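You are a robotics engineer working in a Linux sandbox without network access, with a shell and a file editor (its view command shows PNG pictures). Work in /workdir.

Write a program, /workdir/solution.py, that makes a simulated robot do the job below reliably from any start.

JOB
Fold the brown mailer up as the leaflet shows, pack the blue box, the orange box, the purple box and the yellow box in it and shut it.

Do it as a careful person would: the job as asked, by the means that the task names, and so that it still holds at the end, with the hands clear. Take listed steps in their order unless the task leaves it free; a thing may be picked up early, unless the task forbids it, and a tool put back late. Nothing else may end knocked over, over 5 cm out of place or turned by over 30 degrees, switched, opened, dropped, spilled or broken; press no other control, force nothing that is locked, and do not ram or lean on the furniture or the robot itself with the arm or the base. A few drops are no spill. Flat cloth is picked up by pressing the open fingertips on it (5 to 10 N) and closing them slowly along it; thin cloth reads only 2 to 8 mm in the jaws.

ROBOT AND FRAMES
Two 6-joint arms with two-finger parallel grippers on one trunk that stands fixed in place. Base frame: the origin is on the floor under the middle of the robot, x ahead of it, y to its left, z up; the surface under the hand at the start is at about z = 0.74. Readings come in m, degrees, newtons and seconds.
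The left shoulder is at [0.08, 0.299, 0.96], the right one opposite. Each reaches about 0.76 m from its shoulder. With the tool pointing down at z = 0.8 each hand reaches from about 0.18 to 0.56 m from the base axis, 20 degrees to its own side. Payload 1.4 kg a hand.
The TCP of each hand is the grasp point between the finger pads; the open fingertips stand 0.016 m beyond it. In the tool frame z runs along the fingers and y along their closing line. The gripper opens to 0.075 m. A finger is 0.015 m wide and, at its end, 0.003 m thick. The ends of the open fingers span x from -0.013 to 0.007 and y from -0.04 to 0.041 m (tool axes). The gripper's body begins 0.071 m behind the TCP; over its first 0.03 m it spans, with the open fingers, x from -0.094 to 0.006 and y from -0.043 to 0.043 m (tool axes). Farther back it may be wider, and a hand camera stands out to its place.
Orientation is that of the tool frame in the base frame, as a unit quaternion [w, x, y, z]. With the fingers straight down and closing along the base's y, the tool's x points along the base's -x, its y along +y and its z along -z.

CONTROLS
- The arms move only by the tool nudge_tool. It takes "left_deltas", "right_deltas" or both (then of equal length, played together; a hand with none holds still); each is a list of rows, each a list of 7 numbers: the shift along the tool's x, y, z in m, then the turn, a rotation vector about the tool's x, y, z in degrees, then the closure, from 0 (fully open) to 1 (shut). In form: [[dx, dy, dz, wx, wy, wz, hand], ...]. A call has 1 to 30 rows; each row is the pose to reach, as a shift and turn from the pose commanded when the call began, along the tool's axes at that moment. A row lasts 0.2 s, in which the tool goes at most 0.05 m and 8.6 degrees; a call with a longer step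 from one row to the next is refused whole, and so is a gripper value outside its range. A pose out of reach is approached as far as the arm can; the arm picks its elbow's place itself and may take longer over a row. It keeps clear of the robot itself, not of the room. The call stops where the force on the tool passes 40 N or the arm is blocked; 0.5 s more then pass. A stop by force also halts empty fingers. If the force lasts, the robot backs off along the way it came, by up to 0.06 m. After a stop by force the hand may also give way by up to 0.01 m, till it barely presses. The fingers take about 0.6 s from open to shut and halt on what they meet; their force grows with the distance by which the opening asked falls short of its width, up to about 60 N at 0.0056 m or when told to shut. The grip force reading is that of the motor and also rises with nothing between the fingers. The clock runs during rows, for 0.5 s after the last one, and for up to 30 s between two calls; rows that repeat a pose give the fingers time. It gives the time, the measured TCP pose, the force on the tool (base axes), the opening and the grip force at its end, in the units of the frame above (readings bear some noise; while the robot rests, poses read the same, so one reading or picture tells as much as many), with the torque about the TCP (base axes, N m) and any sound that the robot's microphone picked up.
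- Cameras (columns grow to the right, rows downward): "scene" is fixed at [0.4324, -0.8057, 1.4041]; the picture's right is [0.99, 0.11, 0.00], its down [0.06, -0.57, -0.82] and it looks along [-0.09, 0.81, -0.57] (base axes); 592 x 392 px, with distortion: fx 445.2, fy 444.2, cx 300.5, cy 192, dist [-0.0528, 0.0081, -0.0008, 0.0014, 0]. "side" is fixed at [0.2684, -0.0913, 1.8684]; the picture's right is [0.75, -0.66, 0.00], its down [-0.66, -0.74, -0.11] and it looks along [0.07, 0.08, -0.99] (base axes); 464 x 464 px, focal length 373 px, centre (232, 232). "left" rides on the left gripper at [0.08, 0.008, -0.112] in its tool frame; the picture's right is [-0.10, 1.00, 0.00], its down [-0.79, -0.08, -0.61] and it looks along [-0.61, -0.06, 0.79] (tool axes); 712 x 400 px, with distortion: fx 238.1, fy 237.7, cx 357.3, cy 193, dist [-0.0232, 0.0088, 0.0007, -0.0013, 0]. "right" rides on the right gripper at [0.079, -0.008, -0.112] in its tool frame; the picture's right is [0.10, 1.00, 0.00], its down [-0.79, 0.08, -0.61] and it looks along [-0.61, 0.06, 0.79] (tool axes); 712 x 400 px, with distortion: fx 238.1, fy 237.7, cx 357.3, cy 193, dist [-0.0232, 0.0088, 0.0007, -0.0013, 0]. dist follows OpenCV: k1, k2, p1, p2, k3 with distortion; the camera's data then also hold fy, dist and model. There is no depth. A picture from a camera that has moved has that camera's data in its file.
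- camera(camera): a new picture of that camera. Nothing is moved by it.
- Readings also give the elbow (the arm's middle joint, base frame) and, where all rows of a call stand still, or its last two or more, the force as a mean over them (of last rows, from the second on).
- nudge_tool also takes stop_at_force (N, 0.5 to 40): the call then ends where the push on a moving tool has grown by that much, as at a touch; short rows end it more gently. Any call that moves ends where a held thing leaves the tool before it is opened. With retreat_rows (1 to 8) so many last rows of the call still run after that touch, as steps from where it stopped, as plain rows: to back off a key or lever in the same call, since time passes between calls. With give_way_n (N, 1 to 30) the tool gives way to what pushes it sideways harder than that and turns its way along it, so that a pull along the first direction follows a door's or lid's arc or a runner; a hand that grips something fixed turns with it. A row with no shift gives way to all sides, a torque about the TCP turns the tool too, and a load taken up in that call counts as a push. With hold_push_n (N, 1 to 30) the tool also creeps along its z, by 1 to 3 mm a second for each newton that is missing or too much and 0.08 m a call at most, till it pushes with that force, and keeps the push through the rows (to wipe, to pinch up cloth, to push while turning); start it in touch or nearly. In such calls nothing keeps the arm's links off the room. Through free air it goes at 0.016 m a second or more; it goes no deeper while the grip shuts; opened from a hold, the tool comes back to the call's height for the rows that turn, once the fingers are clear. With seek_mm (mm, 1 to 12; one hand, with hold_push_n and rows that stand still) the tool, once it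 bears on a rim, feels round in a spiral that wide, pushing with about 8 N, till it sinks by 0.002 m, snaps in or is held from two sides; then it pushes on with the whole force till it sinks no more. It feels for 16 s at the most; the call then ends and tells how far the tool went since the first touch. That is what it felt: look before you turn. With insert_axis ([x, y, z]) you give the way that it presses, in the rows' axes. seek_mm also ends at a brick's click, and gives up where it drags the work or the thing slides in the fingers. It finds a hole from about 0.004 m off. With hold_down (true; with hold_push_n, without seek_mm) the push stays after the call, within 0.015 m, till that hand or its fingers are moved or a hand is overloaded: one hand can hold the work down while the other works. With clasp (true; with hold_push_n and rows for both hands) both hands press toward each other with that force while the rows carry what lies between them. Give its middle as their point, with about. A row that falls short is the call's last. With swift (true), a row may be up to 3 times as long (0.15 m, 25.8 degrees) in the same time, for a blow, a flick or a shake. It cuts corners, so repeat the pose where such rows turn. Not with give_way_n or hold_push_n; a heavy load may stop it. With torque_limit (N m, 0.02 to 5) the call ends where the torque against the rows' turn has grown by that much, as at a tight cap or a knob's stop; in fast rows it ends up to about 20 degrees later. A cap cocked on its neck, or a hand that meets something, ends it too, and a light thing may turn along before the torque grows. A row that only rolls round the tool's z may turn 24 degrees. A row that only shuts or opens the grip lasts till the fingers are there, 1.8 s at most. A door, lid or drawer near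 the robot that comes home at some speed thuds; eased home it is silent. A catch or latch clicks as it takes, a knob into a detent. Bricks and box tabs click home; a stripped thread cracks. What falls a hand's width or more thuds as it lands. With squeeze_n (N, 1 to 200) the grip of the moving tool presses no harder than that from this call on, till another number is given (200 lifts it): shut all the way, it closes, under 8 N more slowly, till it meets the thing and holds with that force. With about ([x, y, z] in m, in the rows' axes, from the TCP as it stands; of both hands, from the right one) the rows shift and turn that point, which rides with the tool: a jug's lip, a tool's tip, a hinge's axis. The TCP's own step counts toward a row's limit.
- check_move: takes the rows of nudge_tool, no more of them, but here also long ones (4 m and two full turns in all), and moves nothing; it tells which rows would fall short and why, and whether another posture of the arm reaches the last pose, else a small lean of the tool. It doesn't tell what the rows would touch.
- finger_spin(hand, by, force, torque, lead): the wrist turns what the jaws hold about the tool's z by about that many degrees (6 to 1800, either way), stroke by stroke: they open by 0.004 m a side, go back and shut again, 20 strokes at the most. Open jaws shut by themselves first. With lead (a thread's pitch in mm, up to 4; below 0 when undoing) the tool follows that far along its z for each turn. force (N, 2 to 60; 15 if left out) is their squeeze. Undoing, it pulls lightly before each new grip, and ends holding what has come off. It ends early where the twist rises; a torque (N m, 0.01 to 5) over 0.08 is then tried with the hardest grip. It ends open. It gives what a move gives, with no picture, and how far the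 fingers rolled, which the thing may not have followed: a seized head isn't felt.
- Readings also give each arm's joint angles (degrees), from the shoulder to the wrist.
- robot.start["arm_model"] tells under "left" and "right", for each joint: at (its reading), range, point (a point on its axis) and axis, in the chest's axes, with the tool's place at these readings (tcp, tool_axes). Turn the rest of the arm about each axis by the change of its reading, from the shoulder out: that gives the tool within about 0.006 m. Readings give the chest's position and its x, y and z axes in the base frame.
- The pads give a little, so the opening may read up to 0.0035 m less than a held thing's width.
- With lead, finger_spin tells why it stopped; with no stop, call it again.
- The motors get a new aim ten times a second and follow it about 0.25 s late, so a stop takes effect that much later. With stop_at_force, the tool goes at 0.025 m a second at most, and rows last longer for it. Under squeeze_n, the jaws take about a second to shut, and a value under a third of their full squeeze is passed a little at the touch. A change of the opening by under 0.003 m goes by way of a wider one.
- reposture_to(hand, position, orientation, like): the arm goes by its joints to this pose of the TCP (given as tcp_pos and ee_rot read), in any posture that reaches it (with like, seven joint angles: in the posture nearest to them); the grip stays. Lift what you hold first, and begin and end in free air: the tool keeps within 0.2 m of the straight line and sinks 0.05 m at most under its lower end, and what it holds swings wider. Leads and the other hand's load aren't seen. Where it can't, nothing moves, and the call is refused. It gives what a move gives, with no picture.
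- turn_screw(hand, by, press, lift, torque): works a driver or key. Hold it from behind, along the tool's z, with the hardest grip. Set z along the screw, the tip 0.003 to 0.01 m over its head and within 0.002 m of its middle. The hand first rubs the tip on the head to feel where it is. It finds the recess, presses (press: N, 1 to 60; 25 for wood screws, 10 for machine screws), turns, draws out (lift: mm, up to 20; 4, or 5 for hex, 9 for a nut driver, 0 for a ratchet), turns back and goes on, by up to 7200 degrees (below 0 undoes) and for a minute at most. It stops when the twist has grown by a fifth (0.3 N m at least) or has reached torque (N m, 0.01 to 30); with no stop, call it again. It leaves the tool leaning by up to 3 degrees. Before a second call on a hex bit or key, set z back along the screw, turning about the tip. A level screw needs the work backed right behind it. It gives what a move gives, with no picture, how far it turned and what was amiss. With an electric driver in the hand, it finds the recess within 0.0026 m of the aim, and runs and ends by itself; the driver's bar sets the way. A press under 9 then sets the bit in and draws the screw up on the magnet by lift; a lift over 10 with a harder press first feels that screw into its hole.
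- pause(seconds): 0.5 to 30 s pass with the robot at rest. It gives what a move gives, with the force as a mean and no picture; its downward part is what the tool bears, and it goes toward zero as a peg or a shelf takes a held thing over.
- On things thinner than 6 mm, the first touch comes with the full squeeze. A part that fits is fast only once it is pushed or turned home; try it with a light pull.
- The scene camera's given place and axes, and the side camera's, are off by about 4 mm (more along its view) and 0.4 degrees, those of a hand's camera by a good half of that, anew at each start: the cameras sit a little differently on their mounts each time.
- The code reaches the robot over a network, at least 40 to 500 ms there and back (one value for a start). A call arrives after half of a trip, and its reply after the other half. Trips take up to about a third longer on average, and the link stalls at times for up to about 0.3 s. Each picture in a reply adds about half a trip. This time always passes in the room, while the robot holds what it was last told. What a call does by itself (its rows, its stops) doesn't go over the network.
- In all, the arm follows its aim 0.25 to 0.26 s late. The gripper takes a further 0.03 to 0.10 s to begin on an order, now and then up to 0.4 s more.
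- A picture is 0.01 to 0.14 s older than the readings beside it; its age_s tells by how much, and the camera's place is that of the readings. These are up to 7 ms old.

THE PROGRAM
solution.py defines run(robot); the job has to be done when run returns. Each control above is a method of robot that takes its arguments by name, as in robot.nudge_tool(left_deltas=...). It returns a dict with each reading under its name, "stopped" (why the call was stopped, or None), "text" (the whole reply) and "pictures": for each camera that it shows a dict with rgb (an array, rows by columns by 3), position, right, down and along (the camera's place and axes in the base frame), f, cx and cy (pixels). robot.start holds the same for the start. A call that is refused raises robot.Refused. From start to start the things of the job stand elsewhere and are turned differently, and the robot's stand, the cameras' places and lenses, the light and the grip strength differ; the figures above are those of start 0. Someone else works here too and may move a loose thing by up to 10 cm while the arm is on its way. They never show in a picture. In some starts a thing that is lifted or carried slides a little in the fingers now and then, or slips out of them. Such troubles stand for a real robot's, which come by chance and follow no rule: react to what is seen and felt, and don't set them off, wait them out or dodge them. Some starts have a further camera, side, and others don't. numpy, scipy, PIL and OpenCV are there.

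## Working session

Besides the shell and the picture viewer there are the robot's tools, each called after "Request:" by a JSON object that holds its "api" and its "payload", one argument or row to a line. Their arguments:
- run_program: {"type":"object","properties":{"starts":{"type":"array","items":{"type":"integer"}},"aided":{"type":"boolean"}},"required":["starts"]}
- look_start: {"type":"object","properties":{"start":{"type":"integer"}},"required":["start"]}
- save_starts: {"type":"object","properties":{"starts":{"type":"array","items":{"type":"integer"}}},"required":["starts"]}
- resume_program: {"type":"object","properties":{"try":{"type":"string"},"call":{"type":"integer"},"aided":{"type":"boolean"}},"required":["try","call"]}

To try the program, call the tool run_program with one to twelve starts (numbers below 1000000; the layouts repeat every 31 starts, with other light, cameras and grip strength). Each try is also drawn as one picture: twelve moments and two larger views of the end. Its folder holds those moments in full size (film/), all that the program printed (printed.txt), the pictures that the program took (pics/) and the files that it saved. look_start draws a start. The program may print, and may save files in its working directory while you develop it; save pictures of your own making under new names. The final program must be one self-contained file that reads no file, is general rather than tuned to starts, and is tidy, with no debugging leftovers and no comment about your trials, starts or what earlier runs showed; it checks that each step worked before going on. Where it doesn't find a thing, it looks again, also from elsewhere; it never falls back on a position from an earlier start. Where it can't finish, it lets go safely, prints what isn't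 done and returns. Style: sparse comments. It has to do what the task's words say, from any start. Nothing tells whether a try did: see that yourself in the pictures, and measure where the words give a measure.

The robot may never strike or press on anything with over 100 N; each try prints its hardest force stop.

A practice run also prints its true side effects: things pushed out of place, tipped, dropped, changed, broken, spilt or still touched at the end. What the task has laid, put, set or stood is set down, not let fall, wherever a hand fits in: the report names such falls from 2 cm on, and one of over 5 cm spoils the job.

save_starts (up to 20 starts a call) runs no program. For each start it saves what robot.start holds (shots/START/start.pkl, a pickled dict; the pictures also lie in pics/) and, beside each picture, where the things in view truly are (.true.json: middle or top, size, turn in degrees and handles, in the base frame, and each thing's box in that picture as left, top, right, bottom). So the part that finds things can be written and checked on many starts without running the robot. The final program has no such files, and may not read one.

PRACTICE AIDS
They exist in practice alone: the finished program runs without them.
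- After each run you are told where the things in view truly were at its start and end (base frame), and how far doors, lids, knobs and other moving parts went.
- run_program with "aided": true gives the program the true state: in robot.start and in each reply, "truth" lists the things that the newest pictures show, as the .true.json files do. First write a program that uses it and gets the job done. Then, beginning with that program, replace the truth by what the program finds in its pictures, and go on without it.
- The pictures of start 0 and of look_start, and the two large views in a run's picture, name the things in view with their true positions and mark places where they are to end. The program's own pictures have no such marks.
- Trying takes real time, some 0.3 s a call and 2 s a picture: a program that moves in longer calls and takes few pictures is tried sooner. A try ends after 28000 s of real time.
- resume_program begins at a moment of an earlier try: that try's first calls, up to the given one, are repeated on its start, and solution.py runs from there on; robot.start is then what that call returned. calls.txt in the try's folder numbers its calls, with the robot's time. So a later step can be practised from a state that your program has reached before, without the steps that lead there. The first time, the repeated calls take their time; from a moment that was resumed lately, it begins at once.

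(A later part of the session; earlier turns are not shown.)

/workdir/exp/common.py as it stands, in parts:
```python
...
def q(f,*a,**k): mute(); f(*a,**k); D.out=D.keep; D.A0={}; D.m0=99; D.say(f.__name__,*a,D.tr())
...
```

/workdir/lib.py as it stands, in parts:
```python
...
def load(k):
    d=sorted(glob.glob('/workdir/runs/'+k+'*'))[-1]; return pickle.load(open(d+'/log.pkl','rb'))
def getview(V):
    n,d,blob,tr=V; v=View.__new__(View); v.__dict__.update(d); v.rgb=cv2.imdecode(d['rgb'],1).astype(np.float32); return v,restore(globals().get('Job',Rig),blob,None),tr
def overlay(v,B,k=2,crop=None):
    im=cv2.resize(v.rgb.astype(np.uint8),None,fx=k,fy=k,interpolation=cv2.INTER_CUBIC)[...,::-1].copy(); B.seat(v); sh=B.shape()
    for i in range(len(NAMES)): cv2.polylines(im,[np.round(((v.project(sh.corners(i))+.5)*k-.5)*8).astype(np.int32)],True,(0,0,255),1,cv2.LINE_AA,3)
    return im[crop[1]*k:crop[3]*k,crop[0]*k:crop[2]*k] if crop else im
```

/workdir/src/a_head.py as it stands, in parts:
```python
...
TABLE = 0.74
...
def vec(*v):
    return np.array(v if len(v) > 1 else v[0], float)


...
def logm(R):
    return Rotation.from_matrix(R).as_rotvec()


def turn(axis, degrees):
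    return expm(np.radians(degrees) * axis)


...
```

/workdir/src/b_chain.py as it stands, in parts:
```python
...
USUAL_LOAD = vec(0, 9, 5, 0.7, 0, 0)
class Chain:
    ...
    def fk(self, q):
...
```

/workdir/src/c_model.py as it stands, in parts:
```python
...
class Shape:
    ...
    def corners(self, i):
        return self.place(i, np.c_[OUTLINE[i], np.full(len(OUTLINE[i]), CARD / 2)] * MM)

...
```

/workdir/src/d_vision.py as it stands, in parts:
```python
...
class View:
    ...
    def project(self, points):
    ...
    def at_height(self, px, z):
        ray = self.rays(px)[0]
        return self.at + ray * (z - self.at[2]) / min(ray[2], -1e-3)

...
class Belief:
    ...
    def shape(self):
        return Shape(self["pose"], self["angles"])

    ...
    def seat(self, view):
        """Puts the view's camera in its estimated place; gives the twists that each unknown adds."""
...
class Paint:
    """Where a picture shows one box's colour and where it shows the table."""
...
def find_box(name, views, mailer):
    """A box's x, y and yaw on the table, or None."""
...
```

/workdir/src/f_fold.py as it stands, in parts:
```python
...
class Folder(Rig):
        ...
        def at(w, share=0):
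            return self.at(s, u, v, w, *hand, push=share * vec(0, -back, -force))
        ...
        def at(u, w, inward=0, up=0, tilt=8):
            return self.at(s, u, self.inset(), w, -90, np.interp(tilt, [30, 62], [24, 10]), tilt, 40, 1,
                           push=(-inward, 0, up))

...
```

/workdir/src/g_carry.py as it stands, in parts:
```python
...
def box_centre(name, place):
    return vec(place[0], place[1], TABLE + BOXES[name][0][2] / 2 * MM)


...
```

```bash
cd /workdir && cat runs/099_start29*/dev.txt | cut -c1-200 | tail -70; cat lib.py; cat src/dev.py; cat exp/j3.py
```

```text
28 survey M(2 -5 0) 
== mark survey 28 real 64
87 let_go the yellow box could not be gripped
107 let_go the yellow box could not be gripped
127 let_go the yellow box could not be gripped
147 let_go the yellow box could not be gripped
167 let_go the yellow box could not be gripped
EXC Failed('the yellow box could not be set aside') [('body', 1962), ('make_room', 1576)]
== mark end 167 real 317
import pickle,glob,zlib,time,sys
for _f in sorted(glob.glob('/workdir/src/?_*.py')): exec(compile(open(_f).read(),_f,'exec'))
exec(open('/workdir/src/dev.py').read())
def load(k):
    d=sorted(glob.glob('/workdir/runs/'+k+'*'))[-1]; return pickle.load(open(d+'/log.pkl','rb'))
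def getview(V):
    n,d,blob,tr=V; v=View.__new__(View); v.__dict__.update(d); v.rgb=cv2.imdecode(d['rgb'],1).astype(np.float32); return v,restore(globals().get('Job',Rig),blob,None),tr
def overlay(v,B,k=2,crop=None):
    im=cv2.resize(v.rgb.astype(np.uint8),None,fx=k,fy=k,interpolation=cv2.INTER_CUBIC)[...,::-1].copy(); B.seat(v); sh=B.shape()
    for i in range(len(NAMES)): cv2.polylines(im,[np.round(((v.project(sh.corners(i))+.5)*k-.5)*8).astype(np.int32)],True,(0,0,255),1,cv2.LINE_AA,3)
    return im[crop[1]*k:crop[3]*k,crop[0]*k:crop[2]*k] if crop else im
import sys, pickle, time, base64, traceback, zlib
np.set_printoptions(precision=1, suppress=True, linewidth=220)
SHORT = {'front wall':'F','back wall':'B','lid':'L','tuck flap':'T'}
for _s in ('left','right'):
    for _a,_b in (('front ear','fe'),('back ear','be'),('outer wall','o'),('wall top','t'),('inner wall','i'),('lid wing','w')): SHORT[_s+' '+_a]=_s[0]+_b
KNOWN=('time_s','tcp_pos','ee_rot','contact_force','wrist_torque','finger_gap','finger_force','joint angles','elbow','chest','joints allow')
FING={}; BIAS=vec(.0025,-.0018,0)
class Dev:
    def __init__(s, robot):
        s.r=robot; s.start=robot.start; s.Refused=robot.Refused; s.n=0; s.log=[]; s.marks={}; s.rig=None; s.out=open('dev.txt','w'); s.truth=robot.start.get('truth',[]); s.views=[]; s.t0=time.time(); s.T={}; s.m0=99; s.A0={}; s.keep=s.out
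        s.take(robot.start)
    def take(s,r):
        s.truth=r.get('truth',[])
        for t in s.truth: s.T[t['name']]=t
        s.A={SHORT[t['name'][13:]]:t['now'] for t in s.truth if 'now' in t}
        M=s.T.get('brown mailer')
        if M and M['tilt']<4:
            ev=turn(Z,M['yaw'])[:,1]
            for t in s.truth:
                k=SHORT.get(t['name'][13:],'')
                if k[1:] in('fe','be','w'):
                    a=vec(t['axis'])*(1 if k[0]=='l' else -1); g=np.degrees(np.arctan2(a[2],a@ev))
                    s.A.setdefault({'fe':'F','be':'B','w':'BL'}[k[1:]],((-g if k[1]=='f' else g)+60)%360-60)
    def say(s,*a): print(' '.join(map(str,a)).replace('-0 ','0 ').replace('-0)','0)'),file=s.out,flush=True)
    def tr(s):
        ch={k:v for k,v in sorted(s.A.items()) if abs(v-s.A0.get(k,0))>1.5}; s.A0.update(ch); o=' '.join('%s%.0f'%kv for kv in ch.items())
        for t in s.truth:
            if t['name']=='brown mailer' and s.rig is not None:
                m=np.r_[s.rig.local(vec(t["centre"])+BIAS),wrap(t['yaw']-np.degrees(s.rig.belief['pose'][2]))]
                if abs(m-getattr(s,'m0',99)).max()>1.6: s.m0=m; o='M(%.0f %.0f %.0f y%.0f)%s '%(*m,' tilt%s'%t['tilt'] if t.get('tilt') else '')+o
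        return o
    def __getattr__(s,name):
        f=getattr(s.r,name)
        def call(**kw):
            r=f(**kw); s.n+=1; s.take(r); known()
            s.log.append((s.n,name,kw,{k:v for k,v in r.items() if k!='pictures'},{k:(a.sent,a.aim) for k,a in s.rig.arm.items()},s.rig.belief.x.copy()))
            if name=='nudge_tool':
                o='%d'%s.n
                for k,a in s.rig.arm.items():
                    a.read(r)
                    if a.name+'_deltas' in kw:
                        P=a.pose(); k2=FING.get(k,0)*-k; g=s.rig.local(a.goal.p+k2*a.goal.R[:,1]*a.goal.gap/2*MM); p=s.rig.local(P.p+k2*P.R[:,1]*P.gap/2*MM); F=s.rig.local(a.force*MM)-s.rig.local(0*X)
                        o+=' %s(%.0f %.0f %.1f)e(%.0f %.0f %.0f)F(%.0f %.0f %.0f)g%.0f'%(a.name[0].upper(),*p,*(p-g),*F,a.gap)
                o+=''.join(' MISS%.0f'%(a.miss*1000) for a in s.rig.arm.values() if a.name+'_deltas' in kw and a.miss>.002)
                ex=[l for l in r['text'].split('\n') if not any(k in l.split(':')[0] for k in KNOWN+('mean force',))]
                s.say(o,s.tr(),*ex)
            return r
        return call
    def mark(s,name):
        s.marks[name]=(s.n,dump(s.rig)); s.say('== mark',name,s.n,'real %.0f'%(time.time()-s.t0))
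def plain(o):
    if isinstance(o,(Belief,Chain,Arm,Pose)): return ('@'+type(o).__name__,plain({k:v for k,v in o.__dict__.items() if not(isinstance(o,Arm) and k in('belief','chain'))}))
    if isinstance(o,dict): return {k:plain(v) for k,v in o.items()}
    return o
def unplain(o):
    if isinstance(o,tuple) and o and isinstance(o[0],str) and o[0][0]=='@':
        c=globals()[o[0][1:]]; x=c.__new__(c); x.__dict__.update(unplain(o[1])); return x
    if isinstance(o,dict): return {k:unplain(v) for k,v in o.items()}
    return o
def dump(rig): return zlib.compress(pickle.dumps(plain({k:v for k,v in rig.__dict__.items() if k not in('robot','heard')})))
def restore(cls,blob,robot):
    rig=cls.__new__(cls); rig.__dict__.update(unplain(pickle.loads(zlib.decompress(blob)))); rig.robot=robot; rig.heard=''
    for a in rig.arm.values(): a.belief=rig.belief; a.chain=rig.belief.chains[a.name]
    return rig
def nm(n): return {'front':'F','back':'B','lid':'L','flap':'T'}.get(n,n) if isinstance(n,str) else 'lr'[n[1]>0]+''.join(w[0] for w in n[0].split())
def est(B): return ' '.join('%s%.0f'%(nm(n),B.angle(n)) for n in NAMES if abs(B.angle(n))>1)
_view=Rig.view
def view(self,name):
    v=_view(self,name); d=dict(v.__dict__); d['rgb']=cv2.imencode('.png',v.rgb.astype(np.uint8))[1]
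    D.views.append((D.n,d,dump(self),D.truth)); D.say('   pic#%d'%(len(D.views)-1),v.name,D.tr()); return v
Rig.view=view
_at=Rig.at
def at(self,s,u,v,w,camera,lean=0,tilt=0,gap=0,finger=0,push=(0,0,0)):
    FING[s]=finger; return _at(self,s,u,v,w,camera,lean,tilt,gap,finger,push)
Rig.at=at
_fit=Job.fit
def fit(self,*a):
    self.agreement=_fit(self,*a); return self.agreement
Job.fit=fit
def dev_run(robot,cls,body,state=None):
    global D
    D=Dev(robot)
    if state:
        D.n,D.rig=min([(n,restore(cls,b,D)) for n,b in pickle.loads(base64.b64decode(state))],key=lambda t:sum(abs(a.q-np.radians(robot.start[a.name+'_joint angles'])[a.chain.used]).sum() for a in t[1].arm.values()))
    else: D.rig=cls(D)
    try: body(D.rig)
    except Exception as e: D.out=D.keep; D.say('EXC',repr(e),[(f.name,f.lineno) for f in traceback.extract_tb(e.__traceback__)][1:])
    D.mark('end'); pickle.dump((D.log,D.marks,D.views),open('log.pkl','wb'))
KN={}
def known():
    for k,v in D.A.items(): KN[k]=v
def instrument(*names):
    def wrapm(n):
        f=getattr(Job,n)
        def g(self,*a,**k):
            out=D.out; D.out=D.full; print('--',n,*a,file=D.full)
            try: res=f(self,*a,**k)
            finally:
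                D.out=D.keep; ch={k:v for k,v in sorted(KN.items()) if abs(v-LASTA.get(k,0))>2 and k!='BL'}; LASTA.update(ch)
                if n!='observe': D.say(D.n,n,*[x*1000 if isinstance(x,np.ndarray) else '%.0f'%x if isinstance(x,float) else x for x in a if not isinstance(x,dict)],merr(self) if n!='park' else '',*['clicks %d'%self.heard.count('click')]*(n in('roll_side','press_side')),' '.join('%s%.0f'%kv for kv in ch.items()))
            if n=='observe': D.say('  |%d#%d %.2f'%(D.n,len(D.views)-1,self.agreement),' '.join('%s%+.0f'%(nm(p),self.belief.angle(p)-KN.get(nm(p),0)) for p in NAMES[1:] if abs(self.belief.angle(p)-KN.get(nm(p),0))>5)); D.marks[str(D.n)]=(D.n,dump(self))
            D.out=out; return res
        setattr(Job,n,g)
    D.full=open('full.txt','a'); globals()['LASTA']={}
    for n in names: wrapm(n)
def merr(r):
    t=D.T.get('brown mailer')
    return 'M(%.0f %.0f %.0f)'%(*r.local(vec(t['centre']))[:2],wrap(t['yaw']-np.degrees(r.belief['pose'][2]))) if t else ''
def berr(r):
    return ' '.join('%s(%.0f %.0f %.0f)'%(k[0],*(b[:2]-D.T[k+' box']['centre'][:2])*1000,wrap(b[2]-D.T[k+' box']['yaw'],180)) for k,b in r.boxes.items() if k+' box' in D.T)
Arm.unsure=True
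STOP=''
STAGES=['survey','make_room','square_blank','make_handles','raise_walls','fold_ears','roll_sides','fold_lid','pack','shut','withdraw']
def body(r):
    instrument('survey','drag','rake','raise_inner','observe','break_walls','lift_lid','fold_back','carry','fold_front','tuck_ears','square_walls','raise_outer','roll_side','press_side','fold_wing','fold_flap','lower_lid','tuck_flap','press_lid','seat_lid')
    def hook(n,post):
        f=getattr(Job,n)
        def g(self,*a):
            res=f(self,*a); print(D.n,n,post(res,*a),file=D.keep,flush=True); return res
        setattr(Job,n,g)
    def tb(name): return vec(D.T[name+' box']['centre'])
    def inh(res,s,name,g):
        P=r.arm[s].pose(); return '%s seen %s %.0f guess %s true %s'%(name,res[0]*1000,res[1],g*[1000,1000,1],(tb(name)-P.p)@P.R*1000) if D.T else ''
    def low(res,s,name,*a):
        if not D.T: return res
        M=D.T['brown mailer']; return '%s %s yaw %.0f'%(res,(tb(name)-vec(M['centre']))@turn(Z,M['yaw'])*1000,wrap(D.T[name+' box']['yaw']-M['yaw'],180))
    hook('lower_in',low); hook('let_go',lambda res:str(sys.exc_info()[1])[:70]); hook('search',lambda res,n:n)
    for n in STAGES[getattr(r,'stage',0):]:
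        D.out=D.full; getattr(r,n)(); D.out=D.keep; r.stage=STAGES.index(n)+1; D.mark(n)
        if n==STOP: break
```

```bash
cd /workdir && ./fl 099_start29 60 90 200; grep -n 'pic#' runs/099_start29*/full.txt | sed -n 18,40p
```

```text
60 L(-256 114 21.3)e(1 -1 0)F(0 -2 1)g62 
61 L(-256 115 20.0)e(0 -1 -1)F(-1 -1 1)g34 
62 L(-361 239 65.1)e(2 0 0)F(-1 -6 -1)g33 
63 L(-363 238 34.3)e(1 -1 2)F(1 3 1)g33 
64 L(-363 240 19.8)e(1 1 4)F(-1 -4 2)g33 
65 L(-363 240 19.0)e(1 0 3)F(-1 0 2)g48 
66 L(-364 238 86.4)e(1 -2 -4)F(0 0 -1)g48 
67 L(-320 84 129.9)e(2 0 0)F(2 4 0)g75 
68 L(-318 83 129.1)e(3 -1 -1)F(0 2 -1)g75 R(279 -234 131.1)e(1 2 1)F(-1 1 -1)g75 
69 R(279 -234 131.1)e(1 2 1)F(0 0 -1)g75 
70 R(286 -54 58.2)e(-2 -3 0)F(-2 -6 -1)g42 
72 R(278 -232 125.2)e(1 5 -5)F(0 3 -1)g75 
73 R(272 -78 60.0)e(-2 -2 2)F(-3 -7 0)g42 
75 R(278 -236 128.1)e(0 1 -2)F(2 3 0)g75 
76 R(283 -56 57.2)e(-5 -4 -1)F(2 5 0)g42 
78 R(277 -235 128.1)e(-1 2 -2)F(0 3 0)g75 
79 R(268 -80 60.0)e(-2 0 2)F(-1 -5 -1)g42 
81 R(282 -238 130.9)e(4 -1 1)F(0 1 0)g75 
82 R(286 -56 54.5)e(-2 -4 -3)F(-3 -7 0)g42 
84 R(278 -234 125.5)e(0 3 -4)F(1 3 -1)g75 
85 R(273 -79 60.1)e(0 -3 2)F(-3 -7 -1)g42 
87 L(-317 79 147.7)e(1 -3 -1)F(0 0 -2)g75 R(271 -80 96.9)e(-2 -1 -3)F(0 1 -1)g54 
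88 L(-321 84 130.8)e(0 0 1)F(0 -1 1)g75 R(278 -234 130.3)e(0 2 0)F(2 3 -1)g75 
89 R(277 -237 129.2)e(-1 0 -1)F(1 3 0)g75 
90 R(286 -56 58.5)e(-2 -3 1)F(-3 -6 0)g42 
27:   pic#17 right 
31:   pic#18 right 
44:   pic#19 left 
57:   pic#20 left 
70:   pic#21 right 
73:   pic#22 right 
76:   pic#23 right 
79:   pic#24 right 
82:   pic#25 right 
85:   pic#26 right 
90:   pic#27 right 
93:   pic#28 right 
96:   pic#29 right 
99:   pic#30 right 
102:   pic#31 right 
105:   pic#32 right 
110:   pic#33 right 
113:   pic#34 right 
116:   pic#35 right 
119:   pic#36 right 
122:   pic#37 right 
125:   pic#38 right 
130:   pic#39 right 
```

```bash
cd /workdir && cat > t21.py <<'E'
from lib import *
log,marks,views=load('099_start29')
ims=[]
for k in (21,22,23,24):
    v,r,tr=getview(views[k])
    f=find_box('yellow',[v],r.belief.shape())
    print(k,r.boxes['yellow']*[1000,1000,1],f*[1000,1000,1],[(t['centre'],t['yaw']) for t in tr if t['name']=='yellow box'])
    im=v.rgb.clip(0,255).astype(np.uint8)[...,::-1].copy()
    p=Paint(v,'yellow',r.belief.shape())
    for pl,c in ((f,(0,0,255)),):
        pts=v.project(p.corners@turn(Z,pl[2]).T+box_centre('yellow',pl))
        cv2.polylines(im,[cv2.convexHull(pts.astype(np.int32))],True,c,1)
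    m=np.dstack([p.mask*255]*3).astype(np.uint8)
    ims.append(np.hstack([im,m]))
cv2.imwrite('v/a.png',np.vstack(ims[:2]))
E
python3 t21.py
```

```text
21 [ 538.2 -262.1  149. ] [ 509.4 -260.1  151.2] [([0.531, -0.267, 0.751], -31.0)]
22 [ 509.4 -260.1  151.1] [ 537.9 -262.2  150. ] [([0.531, -0.267, 0.751], -31.0)]Traceback (most recent call last):
  File "/workdir/t21.py", line 7, in <module>
    print(k,r.boxes['yellow']*[1000,1000,1],f*[1000,1000,1],[(t['centre'],t['yaw']) for t in tr if t['name']=='yellow box'])
                                            ~^~~~~~~~~~~~~~
TypeError: can't multiply sequence by non-int of type 'NoneType'
```

View /workdir/v/a.png

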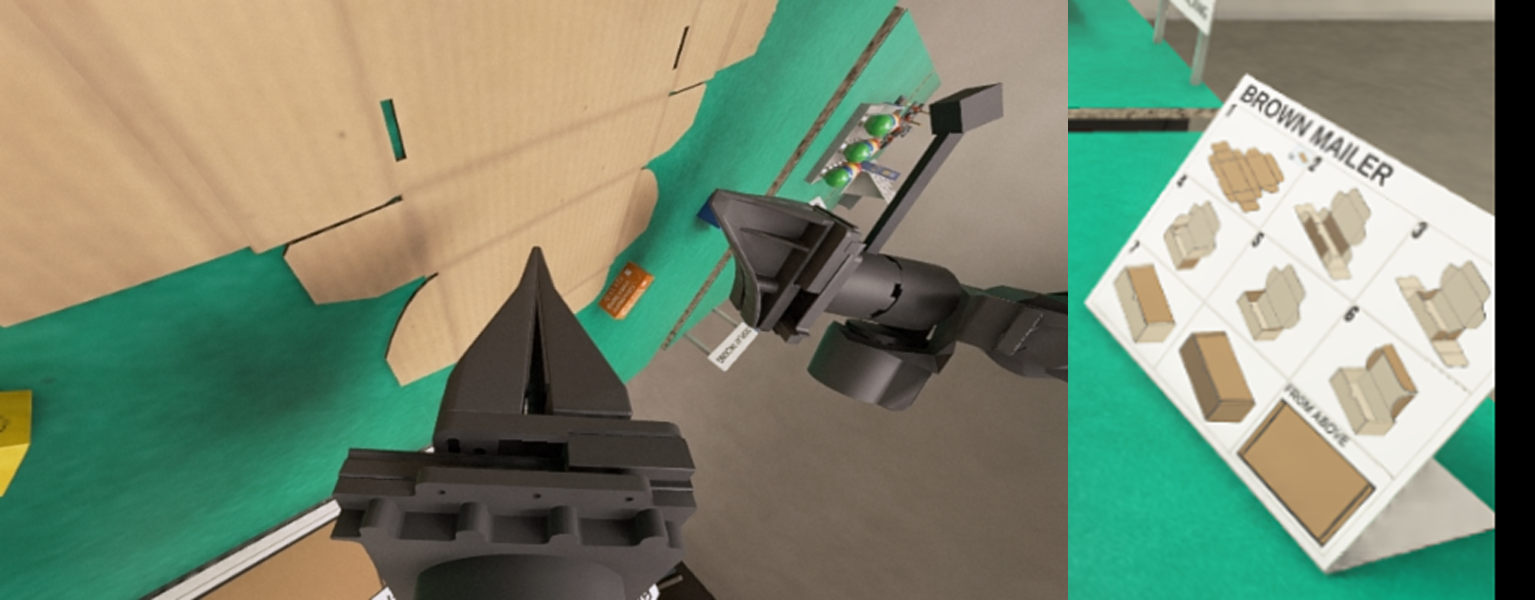

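```bash
cd /workdir && sed -i 's/(21,22,23,24)/(21,22)/' t21.py && python3 t21.py
```

```text
21 [ 538.2 -262.1  149. ] [ 509.4 -260.1  151.2] [([0.531, -0.267, 0.751], -31.0)]
22 [ 509.4 -260.1  151.1] [ 537.9 -262.2  150. ] [([0.531, -0.267, 0.751], -31.0)]
```

View /workdir/v/a.png

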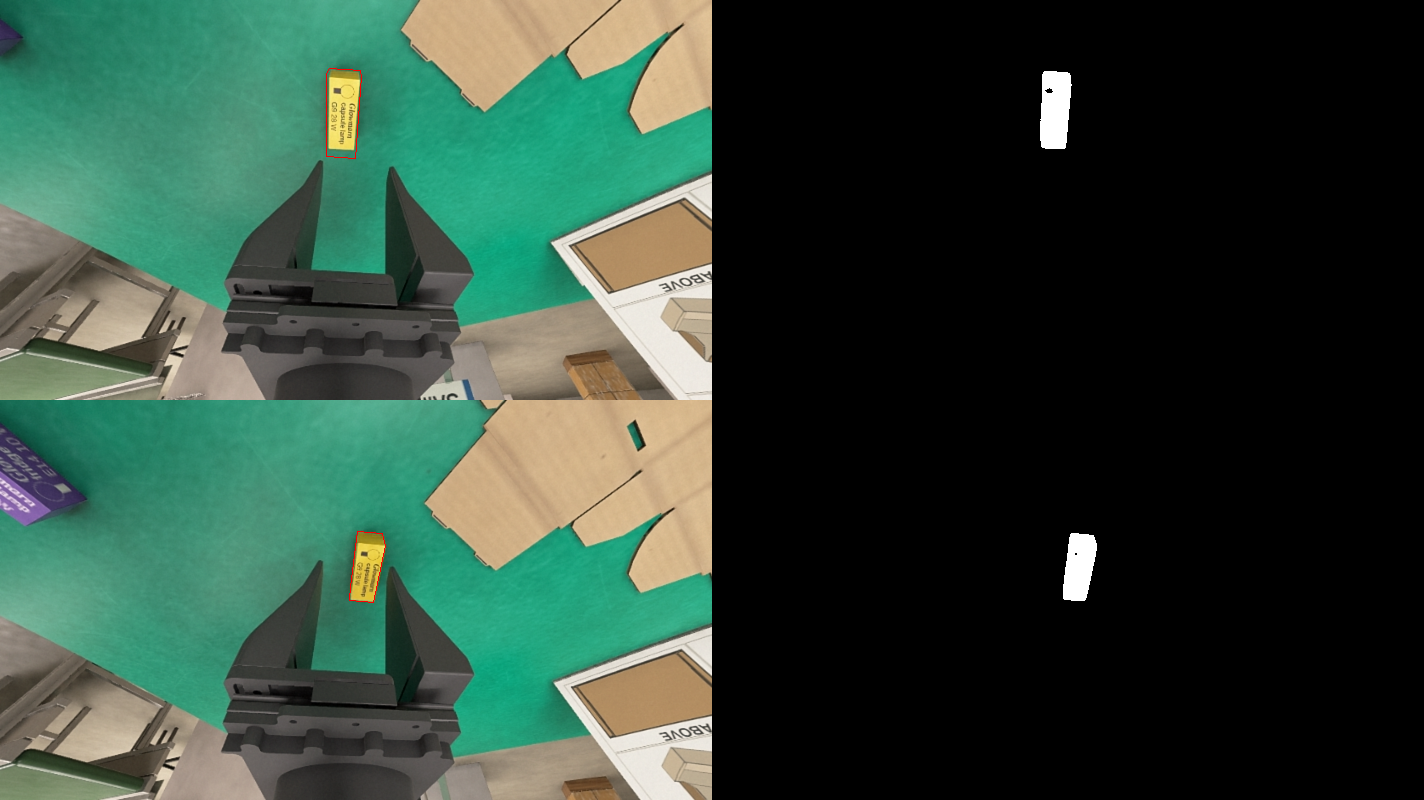

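```bash
cd /workdir && cat > t21.py <<'E'
from lib import *
log,marks,views=load('099_start29')
ims=[]
for k in (21,22,23,25):
    v,r,tr=getview(views[k])
    ch=r.belief.chains['right']
    p0,R0=ch.fk(v.q)[:2]
    print(k,np.degrees(v.q),ch.load(v.q)+USUAL_LOAD,v.slack,(v.told_at-p0)@R0*1000,np.degrees(np.arcsin(R0[2,:2])))
    ims.append(overlay(v,r.belief,1))
print(np.degrees(r.belief['right','zero']),np.degrees(r.belief['right','sag']),r.belief['right','mount']*1000)
cv2.imwrite('v/a.png',np.vstack([np.hstack(ims[:2]),np.hstack(ims[2:])]))
for l in log[68:74]: print(l[0],l[1],l[3].get('time_s'),l[3].get('right_tcp_pos'),l[3].get('right_joint angles'),l[3]['text'][-300:] if l[1]=='camera' else '')
E
python3 t21.py
```

```text
21 [ 2.4 72.  28.9 83.3 92.2 32.6] [ 0.  13.1  5.1  0.  -0.  -0. ] [ 1.  -0.   1.  -1.  -0.1  1. ] [  79.2   -8.1 -125.1] [ 2.4 -4.1]
22 [ 2.8 58.4 55.1 69.9 92.1 31.1] [ 0.  12.2  5.1  0.1 -0.  -0. ] [ 1.   1.  -1.   1.   0.2  1. ] [  79.4   -8.4 -129.2] [ 1.8 -3.5]
23 [ 2.6 72.4 28.5 83.9 92.  31.5] [ 0.  13.1  5.1  0.  -0.  -0. ] [ 1.  -1.   1.  -1.   0.6  1. ] [  79.1   -7.8 -122.1] [ 3.  -4.2]
25 [ 2.4 71.9 30.  82.6 92.1 31.8] [ 0.  13.1  5.1  0.  -0.  -0. ] [ 1.   0.2 -1.  -0.7  0.2  1. ] [  79.2   -7.7 -124.3] [ 2.7 -4.1]
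[-0.4 -0.6  1.1 -3.9 -2.5  0.1] [ 0.   0.  -0.   0.1  0.2 -0. ] [ 2.4  0.9 -1.1 -3.4  1.2 -0.5]
69 nudge_tool 119.0 [0.3658, -0.3405, 0.889] [-5.5, 23.8, 0.0, 97.4, 62.4, 92.3, -6.1] 
70 nudge_tool 121.2 [0.5274, -0.2631, 0.8165] [2.4, 72.0, 0.0, 28.9, 83.3, 92.2, 32.6] 
71 camera None None None taken
72 nudge_tool 123.8 [0.3674, -0.3417, 0.883] [-5.6, 23.7, 0.0, 98.8, 60.2, 92.3, -6.0] 
73 nudge_tool 125.7 [0.5, -0.2618, 0.8172] [2.8, 58.4, 0.0, 55.1, 69.9, 92.1, 31.1] 
74 camera None None None taken
```

View /workdir/v/a.png

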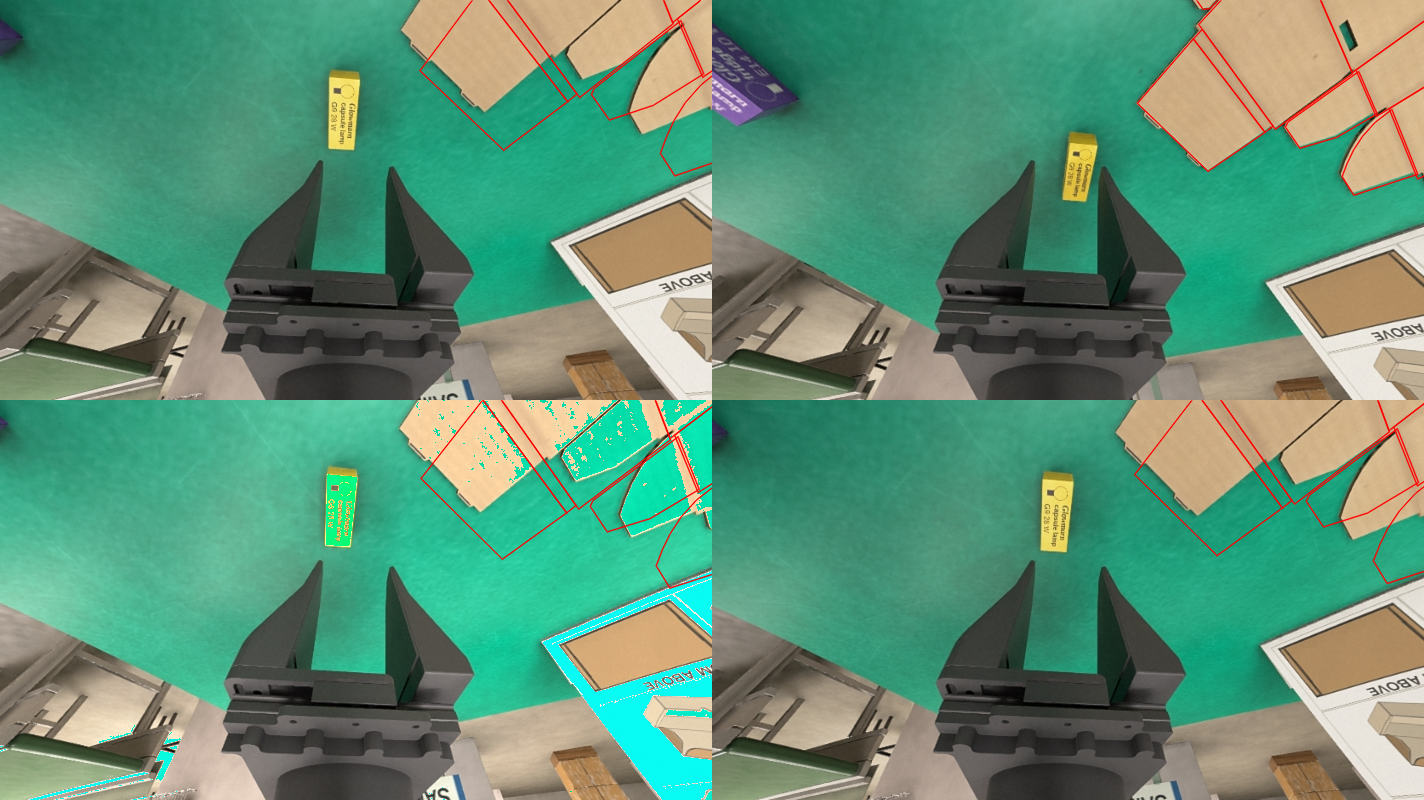

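```bash
cd /workdir && cat > t21.py <<'E'
from lib import *
import json
log,marks,views=load('099_start29')
for k in range(17,36):
    v,r,tr=getview(views[k])
    ch=r.belief.chains[v.name]
    p0,R0=ch.fk(v.q)[:2]
    print(k,views[k][0],v.name,np.degrees(v.q),(v.told_at-p0)@R0*1000,np.degrees(logm(R0.T@v.told_R)))
for l in log[69:70]:
    print(np.array(l[2]['right_deltas'])*[1000,1000,1000,1,1,1,1]); print(l[3]['text'])
    print(np.degrees(l[4][1]))
E
python3 t21.py; ls runs/099_start29*/pics | sed -n 40,50p; cat $(ls runs/099_start29*/pics/*right.json | sed -n 12p)
```

```text
17 28 right [ 23.6  21.3 120.2  14.   81.7 -19.5] [  80.2   -7.9 -129.1] [-30.6 -27.5  81.1]
18 32 right [ -0.8  43.4  81.8  58.3  93.  -58.4] [  79.8   -8.  -129.1] [-30.7 -27.7  81. ]
19 45 left [  1.3  60.2  49.6  68.9  89.7 -95.7] [  80.6    8.1 -127.3] [-28.4 -31.3  91.7]
20 58 left [   7.3   24.7  110.8   43.6   89.1 -116.2] [  80.8    6.9 -127.3] [-28.3 -31.4  91.6]
21 71 right [ 2.4 72.  28.9 83.3 92.2 32.6] [  79.2   -8.1 -125.1] [-29.6 -27.3  81.1]
22 74 right [ 2.8 58.4 55.1 69.9 92.1 31.1] [  79.4   -8.4 -129.2] [-30.6 -27.6  81.1]
23 77 right [ 2.6 72.4 28.5 83.9 92.  31.5] [  79.1   -7.8 -122.1] [-29.7 -27.4  81. ]
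24 80 right [ 2.9 57.3 57.2 69.  92.  32.5] [  79.4   -8.3 -129.3] [-30.7 -27.7  81. ]
25 83 right [ 2.4 71.9 30.  82.6 92.1 31.8] [  79.2   -7.7 -124.3] [-29.8 -27.4  81. ]
26 86 right [ 2.8 58.5 54.9 70.1 92.2 29.5] [  79.4   -7.8 -129.1] [-30.7 -27.6  81.1]
27 91 right [ 2.5 70.9 31.  82.1 92.5 31.4] [  79.2   -8.6 -125.6] [-29.6 -27.3  81. ]
28 94 right [ 2.5 58.1 55.5 69.8 92.6 31.1] [  78.9   -8.5 -128.9] [-30.8 -27.7  81. ]
29 97 right [ 2.5 70.4 32.5 81.4 92.7 31.3] [  78.8   -8.1 -124.9] [-29.8 -27.4  81.1]
30 100 right [ 2.7 59.9 51.5 71.5 92.8 31.2] [  79.1   -8.5 -128.7] [-30.5 -27.6  81.2]
31 103 right [ 2.5 72.  29.6 83.  92.7 31.4] [  79.2   -8.7 -120.8] [-29.3 -27.3  81. ]
32 106 right [ 2.9 57.4 57.3 68.9 92.8 30.1] [  79.3   -7.5 -128.4] [-30.7 -27.7  81.1]
33 111 right [ 2.5 71.6 29.6 83.  92.5 31.7] [  79.2   -8.6 -125.2] [-29.6 -27.3  81. ]
34 114 right [ 2.8 57.5 56.2 69.9 92.4 32.5] [  79.    -7.7 -128.7] [-30.7 -27.6  81.1]
35 117 right [ 2.5 70.5 31.7 82.  92.3 31.1] [  78.6   -7.4 -124.7] [-29.8 -27.4  81.3]
[[ -23.5   11.5   14.6    0.     1.     4.4    0.1]
 [ -48.    22.8   23.4    0.2    0.9    8.8    0.1]
 [ -72.4   34.1   32.1    0.3    0.8   13.2    0.2]
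 [ -96.7   45.3   40.8    0.4    0.7   17.7    0.3]
 [-120.9   56.6   49.5    0.5    0.5   22.1    0.3]
 [-145.    67.9   58.1    0.5    0.4   26.5    0.4]
 [-168.5   79.2   66.8    0.5    0.2   31.     0.4]]
time_s: 121.2
left_tcp_pos: [0.3701, 0.3322, 0.8846]
left_ee_rot: [0.008, 0.017, 1.0, -0.01]
left_contact_force: [2.9, 0.0, 0.1]
left_wrist_torque: [-0.04, 0.03, -0.04]
left_finger_gap: 0.0749
left_finger_force: 0.0
left_joint angles: [-5.5, 20.7, 0.0, 101.8, 56.6, 88.8, -7.5]
left_elbow: [0.173, 0.311, 1.207]
right_tcp_pos: [0.5274, -0.2631, 0.8165]
right_ee_rot: [-0.029, 0.26, 0.965, -0.029]
right_contact_force: [-6.0, -1.2, -0.6]
right_wrist_torque: [-0.01, 0.0, 0.04]
right_finger_gap: 0.0419
right_finger_force: 0.1
right_joint angles: [2.4, 72.0, 0.0, 28.9, 83.3, 92.2, 32.6]
right_elbow: [0.331, -0.2888, 1.042]
right joints allow a turn about the tool's z of: [80.0, -20.0]
chest position: [-0.0001, 0.0, 0.96]
chest axes: [[1.0, 0.0, 0.0], [0.0, 1.0, 0.0], [0.0, 0.0, 1.0]]
[[ 2.6 72.  29.5 82.3 92.2 33.2]
 [ 2.2 71.4 30.  81.9 92.5 32.7]]
029_right.png
031_left.json
031_left.png
032_right.json
032_right.png
037_right.json
037_right.png
054_left.json
054_left.png
071_left.json
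071_left.png
{"position": [0.4327, -0.2273, 0.9332], "right": [0.3828, 0.922, -0.0566], "down": [0.764, -0.2816, 0.5806], "along": [0.5194, -0.2655, -0.8122], "f": 238.1, "cx": 357.3, "cy": 193.0, "fy": 237.7, "dist": [-0.0232, 0.0088, 0.0007, -0.0013, 0], "model": "radial", "age_s": 0.116}
```

```bash
cd /workdir && cat > t21.py <<'E'
from lib import *
from scipy.optimize import least_squares
log,marks,views=load('099_start29')
v,r,tr=getview(views[21]); B=r.belief; B.seat(v)
seen=vec([(402,30),(485,111),(581,78),(641,133),(343,113)]); mod=vec([(420,72),(503,150),(609,120),(675,175)])
P=vec([v.at_height(m,TABLE+.002) for m in mod]+[vec(.5379,-.2622,.762)])
q0=v.q.copy(); idx=B.part['right','jitter']
at0,R0=v.at.copy(),v.R.copy()
def res(d):
    B.x[idx]=d; B.seat(v); return np.r_[(v.project(P)-seen).ravel(),d*5]
s=least_squares(res,np.zeros(6)); print(np.degrees(s.x),s.fun,(v.at-at0)*1000,np.degrees(logm(v.R@R0.T)))
for k in range(21,50,2):
    v,r,tr=getview(views[k]); p=Paint(v,'yellow'); print(k,views[k][0],np.argwhere(p.mask).mean(0),end=' | ')
E
python3 t21.py; grep -o 'age_s": [0-9.]*' runs/099_start29*/pics/*right.json | sed 's/.*pics.//' | tr '\n' ' ' | sed 's/_right.json:age_s"//g'
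```

```text
[ 0.2  0.5 -8.   2.5  0.6  0. ] [ 0.5 -0.3 -1.8 -1.2  0.9  0.3 -0.2  0.1  0.4  1.2  0.   0.  -0.7  0.2  0.1  0. ] [ 8.8  1.2 20.8] [-0.3 -5.  -0. ]
21 71 [109.1 343.1] | 23 77 [ 86.6 343.8] | 25 83 [110.5 344. ] | 27 91 [112.9 349.1] | 29 97 [114.3 349.1] | 31 103 [109.5 347.4] | 33 111 [108.3 346.1] | 35 117 [109.6 347.7] | 37 123 [ 98.9 346.1] | 39 131 [109.5 346.4] | 41 137 [110.1 347.5] | 43 143 [111.2 346.6] | 45 151 [ 99.6 343.9] | 47 157 [112.1 345.1] | 49 163 [111.3 348.8] | 000: 0.109 006: 0.128 011: 0.117 015: 0.108 018: 0.131 022: 0.118 025: 0.127 029: 0.126 032: 0.102 037: 0.113 087: 0.125 091: 0.116 095: 0.117 099: 0.11 102: 0.124 106: 0.102 112: 0.101 115: 0.121 119: 0.122 122: 0.109 126: 0.107 129: 0.127 135: 0.11 139: 0.124 142: 0.121 145: 0.122 149: 0.102 152: 0.113 158: 0.125 161: 0.119 165: 0.103 168: 0.114 171: 0.121 175: 0.102 180: 0.118 184: 0.102 187: 0.112 190: 0.123 194: 0.123 197: 0.124 
```

```bash
cd /workdir && cat runs/099_start35*/dev.txt | cut -c1-200 | tail -40; for d in runs/09*_start4 runs/08*_start4; do echo $d; grep -v pic $d/dev.txt | grep -A8 'break_walls' | cut -c1-150; done 2>/dev/null | tail -40
```

```text
  |130#33 0.96 
152 raise_inner -1 M(1 6 0) lt49
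  |159#37 0.97 
== mark make_handles 159 real 361
167 break_walls M(0 -9 1) B13 F37 lt54 rt54
  |174#41 0.53 F+21 B-14
182 break_walls M(0 -10 1) 
  |189#45 0.79 B+8 li+6
196 lift_lid M(0 6 0) B32 F34
  |203#49 0.79 li+6
205 carry 0 M(-1 7 0) 
206 L(-190 33 96.5)e(0 -2 -3)F(2 2 0)g75 R(189 32 96.2)e(-1 -4 -4)F(-1 -3 -2)g75 
206 let_go a pose was out of reach
  |215#53 0.78 li+6
217 carry 0 M(-1 7 0) 
218 L(-190 36 96.8)e(0 0 -3)F(1 1 0)g75 R(190 30 95.7)e(0 -4 -4)F(0 0 -2)g75 
218 let_go a pose was out of reach
  |227#57 0.71 
229 carry 0 M(-1 7 0) 
230 L(-191 36 98.1)e(-1 -1 -2)F(2 2 0)g75 R(190 34 97.0)e(0 -3 -3)F(-1 2 -2)g75 
230 let_go a pose was out of reach
  |239#61 0.75 
240 fold_back M(-1 7 0) 
241 L(-191 -30 125.8)e(-1 -3 -1)F(2 2 0)g62 R(192 -25 95.8)e(2 -2 -4)F(-2 -2 0)g12 
241 let_go a pose was out of reach
  |250#65 0.79 
251 fold_back M(-1 7 0) 
252 L(-192 -31 126.1)e(-2 -3 -1)F(1 1 0)g63 R(190 -27 94.8)e(0 -5 -5)F(-1 -3 0)g12 
252 let_go a pose was out of reach
  |261#69 0.82 
262 fold_back M(-1 6 0) 
263 L(-192 -31 126.5)e(-2 -4 -2)F(3 2 0)g62 R(189 -25 98.9)e(-1 -2 -1)F(-2 -3 0)g12 
263 let_go a pose was out of reach
  |272#73 0.76 
273 fold_back M(-2 7 0) 
274 L(-190 -29 126.1)e(0 -2 -2)F(2 1 1)g63 R(191 -26 96.5)e(1 -4 -4)F(-2 -2 0)g12 
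274 let_go a pose was out of reach
  |283#77 0.82 
EXC Failed('the crease back does not stay folded') [('body', 1962), ('raise_walls', 1679), ('insist', 1660)]
== mark end 283 real 680
runs/09*_start4
runs/085_start4
163 break_walls M(-1 17 1) B13 F27 li8 lt55 ri8 rt57
  169 obs#41 0.85 M(-1 7 0) 
176 lift_lid M(0 8 -2) B32
  182 obs#45 0.86 M(-1 6 0) 
187 carry 0 M(-3 5 0) 
  193 obs#49 0.82 M(-2 5 0) 
203 fold_back M(-2 3 1) B99 lbe-44 rbe-44 ri6 rt47
205 ease_lid M(-2 3 1) B82
  212 obs#53 0.81 M(-1 6 1) 
```

```bash
cd /workdir && cat > t21.py <<'E'
from lib import *
for run in ('099_start35','085_start4'):
  log,marks,views=load(run)
  print(run)
  last=None
  for l in log:
    M=[t for t in l[3].get('truth',[]) if t['name']=='brown mailer']
    if M and 60<l[0]<210:
        c=(*np.round(M[0]['centre'],3),M[0]['yaw'],M[0].get('tilt'))
        if last is None or abs(vec(c)-last).max()>1 or abs(vec(c)-last)[:3].max()>.002: print(l[0],*c,'belief',np.round(l[5][0]*1000)); last=vec(c)
log,marks,views=load('099_start35')
print([l[3]['text'].split('\n')[-1] for l in log[204:205]])
print([x for x in log[204][3]['text'].split('\n') if 'body' in x])
ims=[]
for k in (38,39,40,41):
    v,r,tr=getview(views[k]); ims.append(overlay(v,r.belief,1))
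cv2.imwrite('v/a.png',np.vstack([np.hstack(ims[:2]),np.hstack(ims[2:])]))
print(r.leaflet[abs(r.leaflet[:,1])<.09,0].min()*1000)
E
python3 t21.py; ./fl 099_start35 160 168; ./fl 099_start35 204 205 400
```

```text
099_start35
61 0.295 -0.005 0.741 -83.0 0 belief 290.0
88 0.293 -0.001 0.742 -82.0 0 belief 290.0
89 0.307 -0.006 0.742 -83.0 0 belief 290.0
90 0.31 -0.006 0.742 -84.0 0 belief 290.0
91 0.316 -0.002 0.742 -86.0 0 belief 290.0
92 0.32 -0.002 0.742 -87.0 0 belief 290.0
93 0.324 0.0 0.742 -89.0 0 belief 290.0
94 0.327 0.0 0.742 -90.0 0 belief 290.0
96 0.324 -0.011 0.742 -89.0 0 belief 290.0
162 0.438 -0.013 0.799 -88.0 73 belief 318.0
163 0.321 -0.012 0.742 -89.0 0 belief 318.0
166 0.306 -0.013 0.744 -88.0 3 belief 318.0
167 0.309 -0.013 0.757 -88.0 16 belief 318.0
176 0.308 -0.014 0.753 -88.0 12 belief 303.0
177 0.425 -0.014 0.798 -87.0 61 belief 303.0
178 0.303 -0.013 0.754 -88.0 12 belief 303.0
179 0.304 -0.013 0.756 -88.0 15 belief 303.0
180 0.306 -0.014 0.755 -88.0 14 belief 303.0
181 0.29 -0.013 0.758 -87.0 17 belief 303.0
182 0.293 -0.013 0.763 -87.0 22 belief 303.0
190 0.288 -0.013 0.742 -87.0 0 belief 282.0
085_start4
61 0.295 -0.005 0.741 -83.0 0 belief 289.0
87 0.31 -0.009 0.742 -83.0 0 belief 290.0
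89 0.316 -0.006 0.742 -85.0 0 belief 290.0
90 0.32 -0.002 0.741 -87.0 0 belief 290.0
91 0.324 0.001 0.742 -89.0 0 belief 290.0
93 0.326 0.002 0.742 -90.0 0 belief 290.0
94 0.322 0.01 0.742 -89.0 0 belief 290.0
157 0.325 0.008 0.742 -88.0 0 belief 316.0
158 0.441 0.01 0.797 -88.0 65 belief 316.0
159 0.336 0.009 0.744 -89.0 0 belief 316.0
160 0.336 0.009 0.745 -89.0 4 belief 316.0
162 0.333 0.01 0.744 -88.0 2 belief 316.0
163 0.333 0.009 0.752 -88.0 10 belief 316.0
170 0.332 0.009 0.742 -88.0 0 belief 326.0
174 0.334 0.008 0.741 -90.0 0 belief 326.0
185 0.4 0.003 0.742 -90.0 0 belief 328.0
197 0.4 0.003 0.744 -90.0 1 belief 395.0
198 0.4 0.003 0.742 -90.0 0 belief 395.0
202 0.398 0.003 0.742 -89.0 0 belief 395.0
['chest axes: [[1.0, 0.0, 0.0], [0.0, 1.0, 0.0], [0.0, 0.0, 1.0]]']
["left hand out of reach, approached as far as the arm can: row 1 (row 1: the arm would meet the robot's body; short by 0.012 m and 0.0 degrees)"]
588.0000000000001
160 L(-177 -5 80.8)e(0 -2 1)F(-1 -3 0)g70 R(177 -3 79.7)e(0 0 0)F(0 -3 0)g70 M(1 8 2 y0) 
161 L(-159 -9 23.6)e(0 1 2)F(-2 -2 1)g2 R(158 -9 25.2)e(-1 1 3)F(1 -1 1)g2 li6 lt84 ri8 rt81
162 L(-156 87 56.8)e(0 2 4)F(0 1 4)g2 R(163 88 58.5)e(1 3 6)F(1 0 3)g2 M(4 122 59 y1) tilt73 lt82
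163 L(-157 -11 24.6)e(2 -1 3)F(0 -1 5)g2 R(158 -11 25.4)e(-1 -1 3)F(0 -2 6)g2 M(1 5 2 y0) F34 lt84
164 L(-176 -10 20.2)e(0 0 -2)F(1 3 -1)g70 R(177 -10 20.9)e(1 -1 -1)F(-1 1 0)g70 li1 lt54 ri4 rt54
165 L(-158 47 24.6)e(1 3 3)F(-2 -1 3)g2 R(160 44 21.7)e(1 0 0)F(3 -2 2)g2 li6 lt83 ri8 rt80
166 L(-159 31 23.9)e(0 -13 2)F(-1 -5 12)g2 R(159 30 21.1)e(0 -14 -1)F(0 -3 10)g2 M(1 -10 4 y1) tilt3 B13 F37
167 L(-176 31 84.2)e(1 0 -1)F(0 -1 -2)g70 R(176 31 83.7)e(0 0 -1)F(0 -2 -2)g70 M(2 -7 17 y1) tilt16 li1 lt54 ri4 rt54
168 L(-161 -11 164.3)e(-1 -1 -1)F(0 -3 -1)g73 R(161 -9 164.8)e(1 1 0)F(0 -3 -1)g72 
204 L(-176 36 78.4)e(1 -1 -2)F(1 0 2)g70 R(179 36 78.6)e(3 -1 -1)F(-1 -1 2)g70 
205 L(-172 32 67.4)e(-13 -5 45)F(1 0 2)g70 R(172 35 55.2)e(13 -3 33)F(-1 0 2)g70  left hand out of reach, approached as far as the arm can: row 1 (row 1: the arm would meet the robot's body; short by 0.012 m and 0.0 degrees)
```

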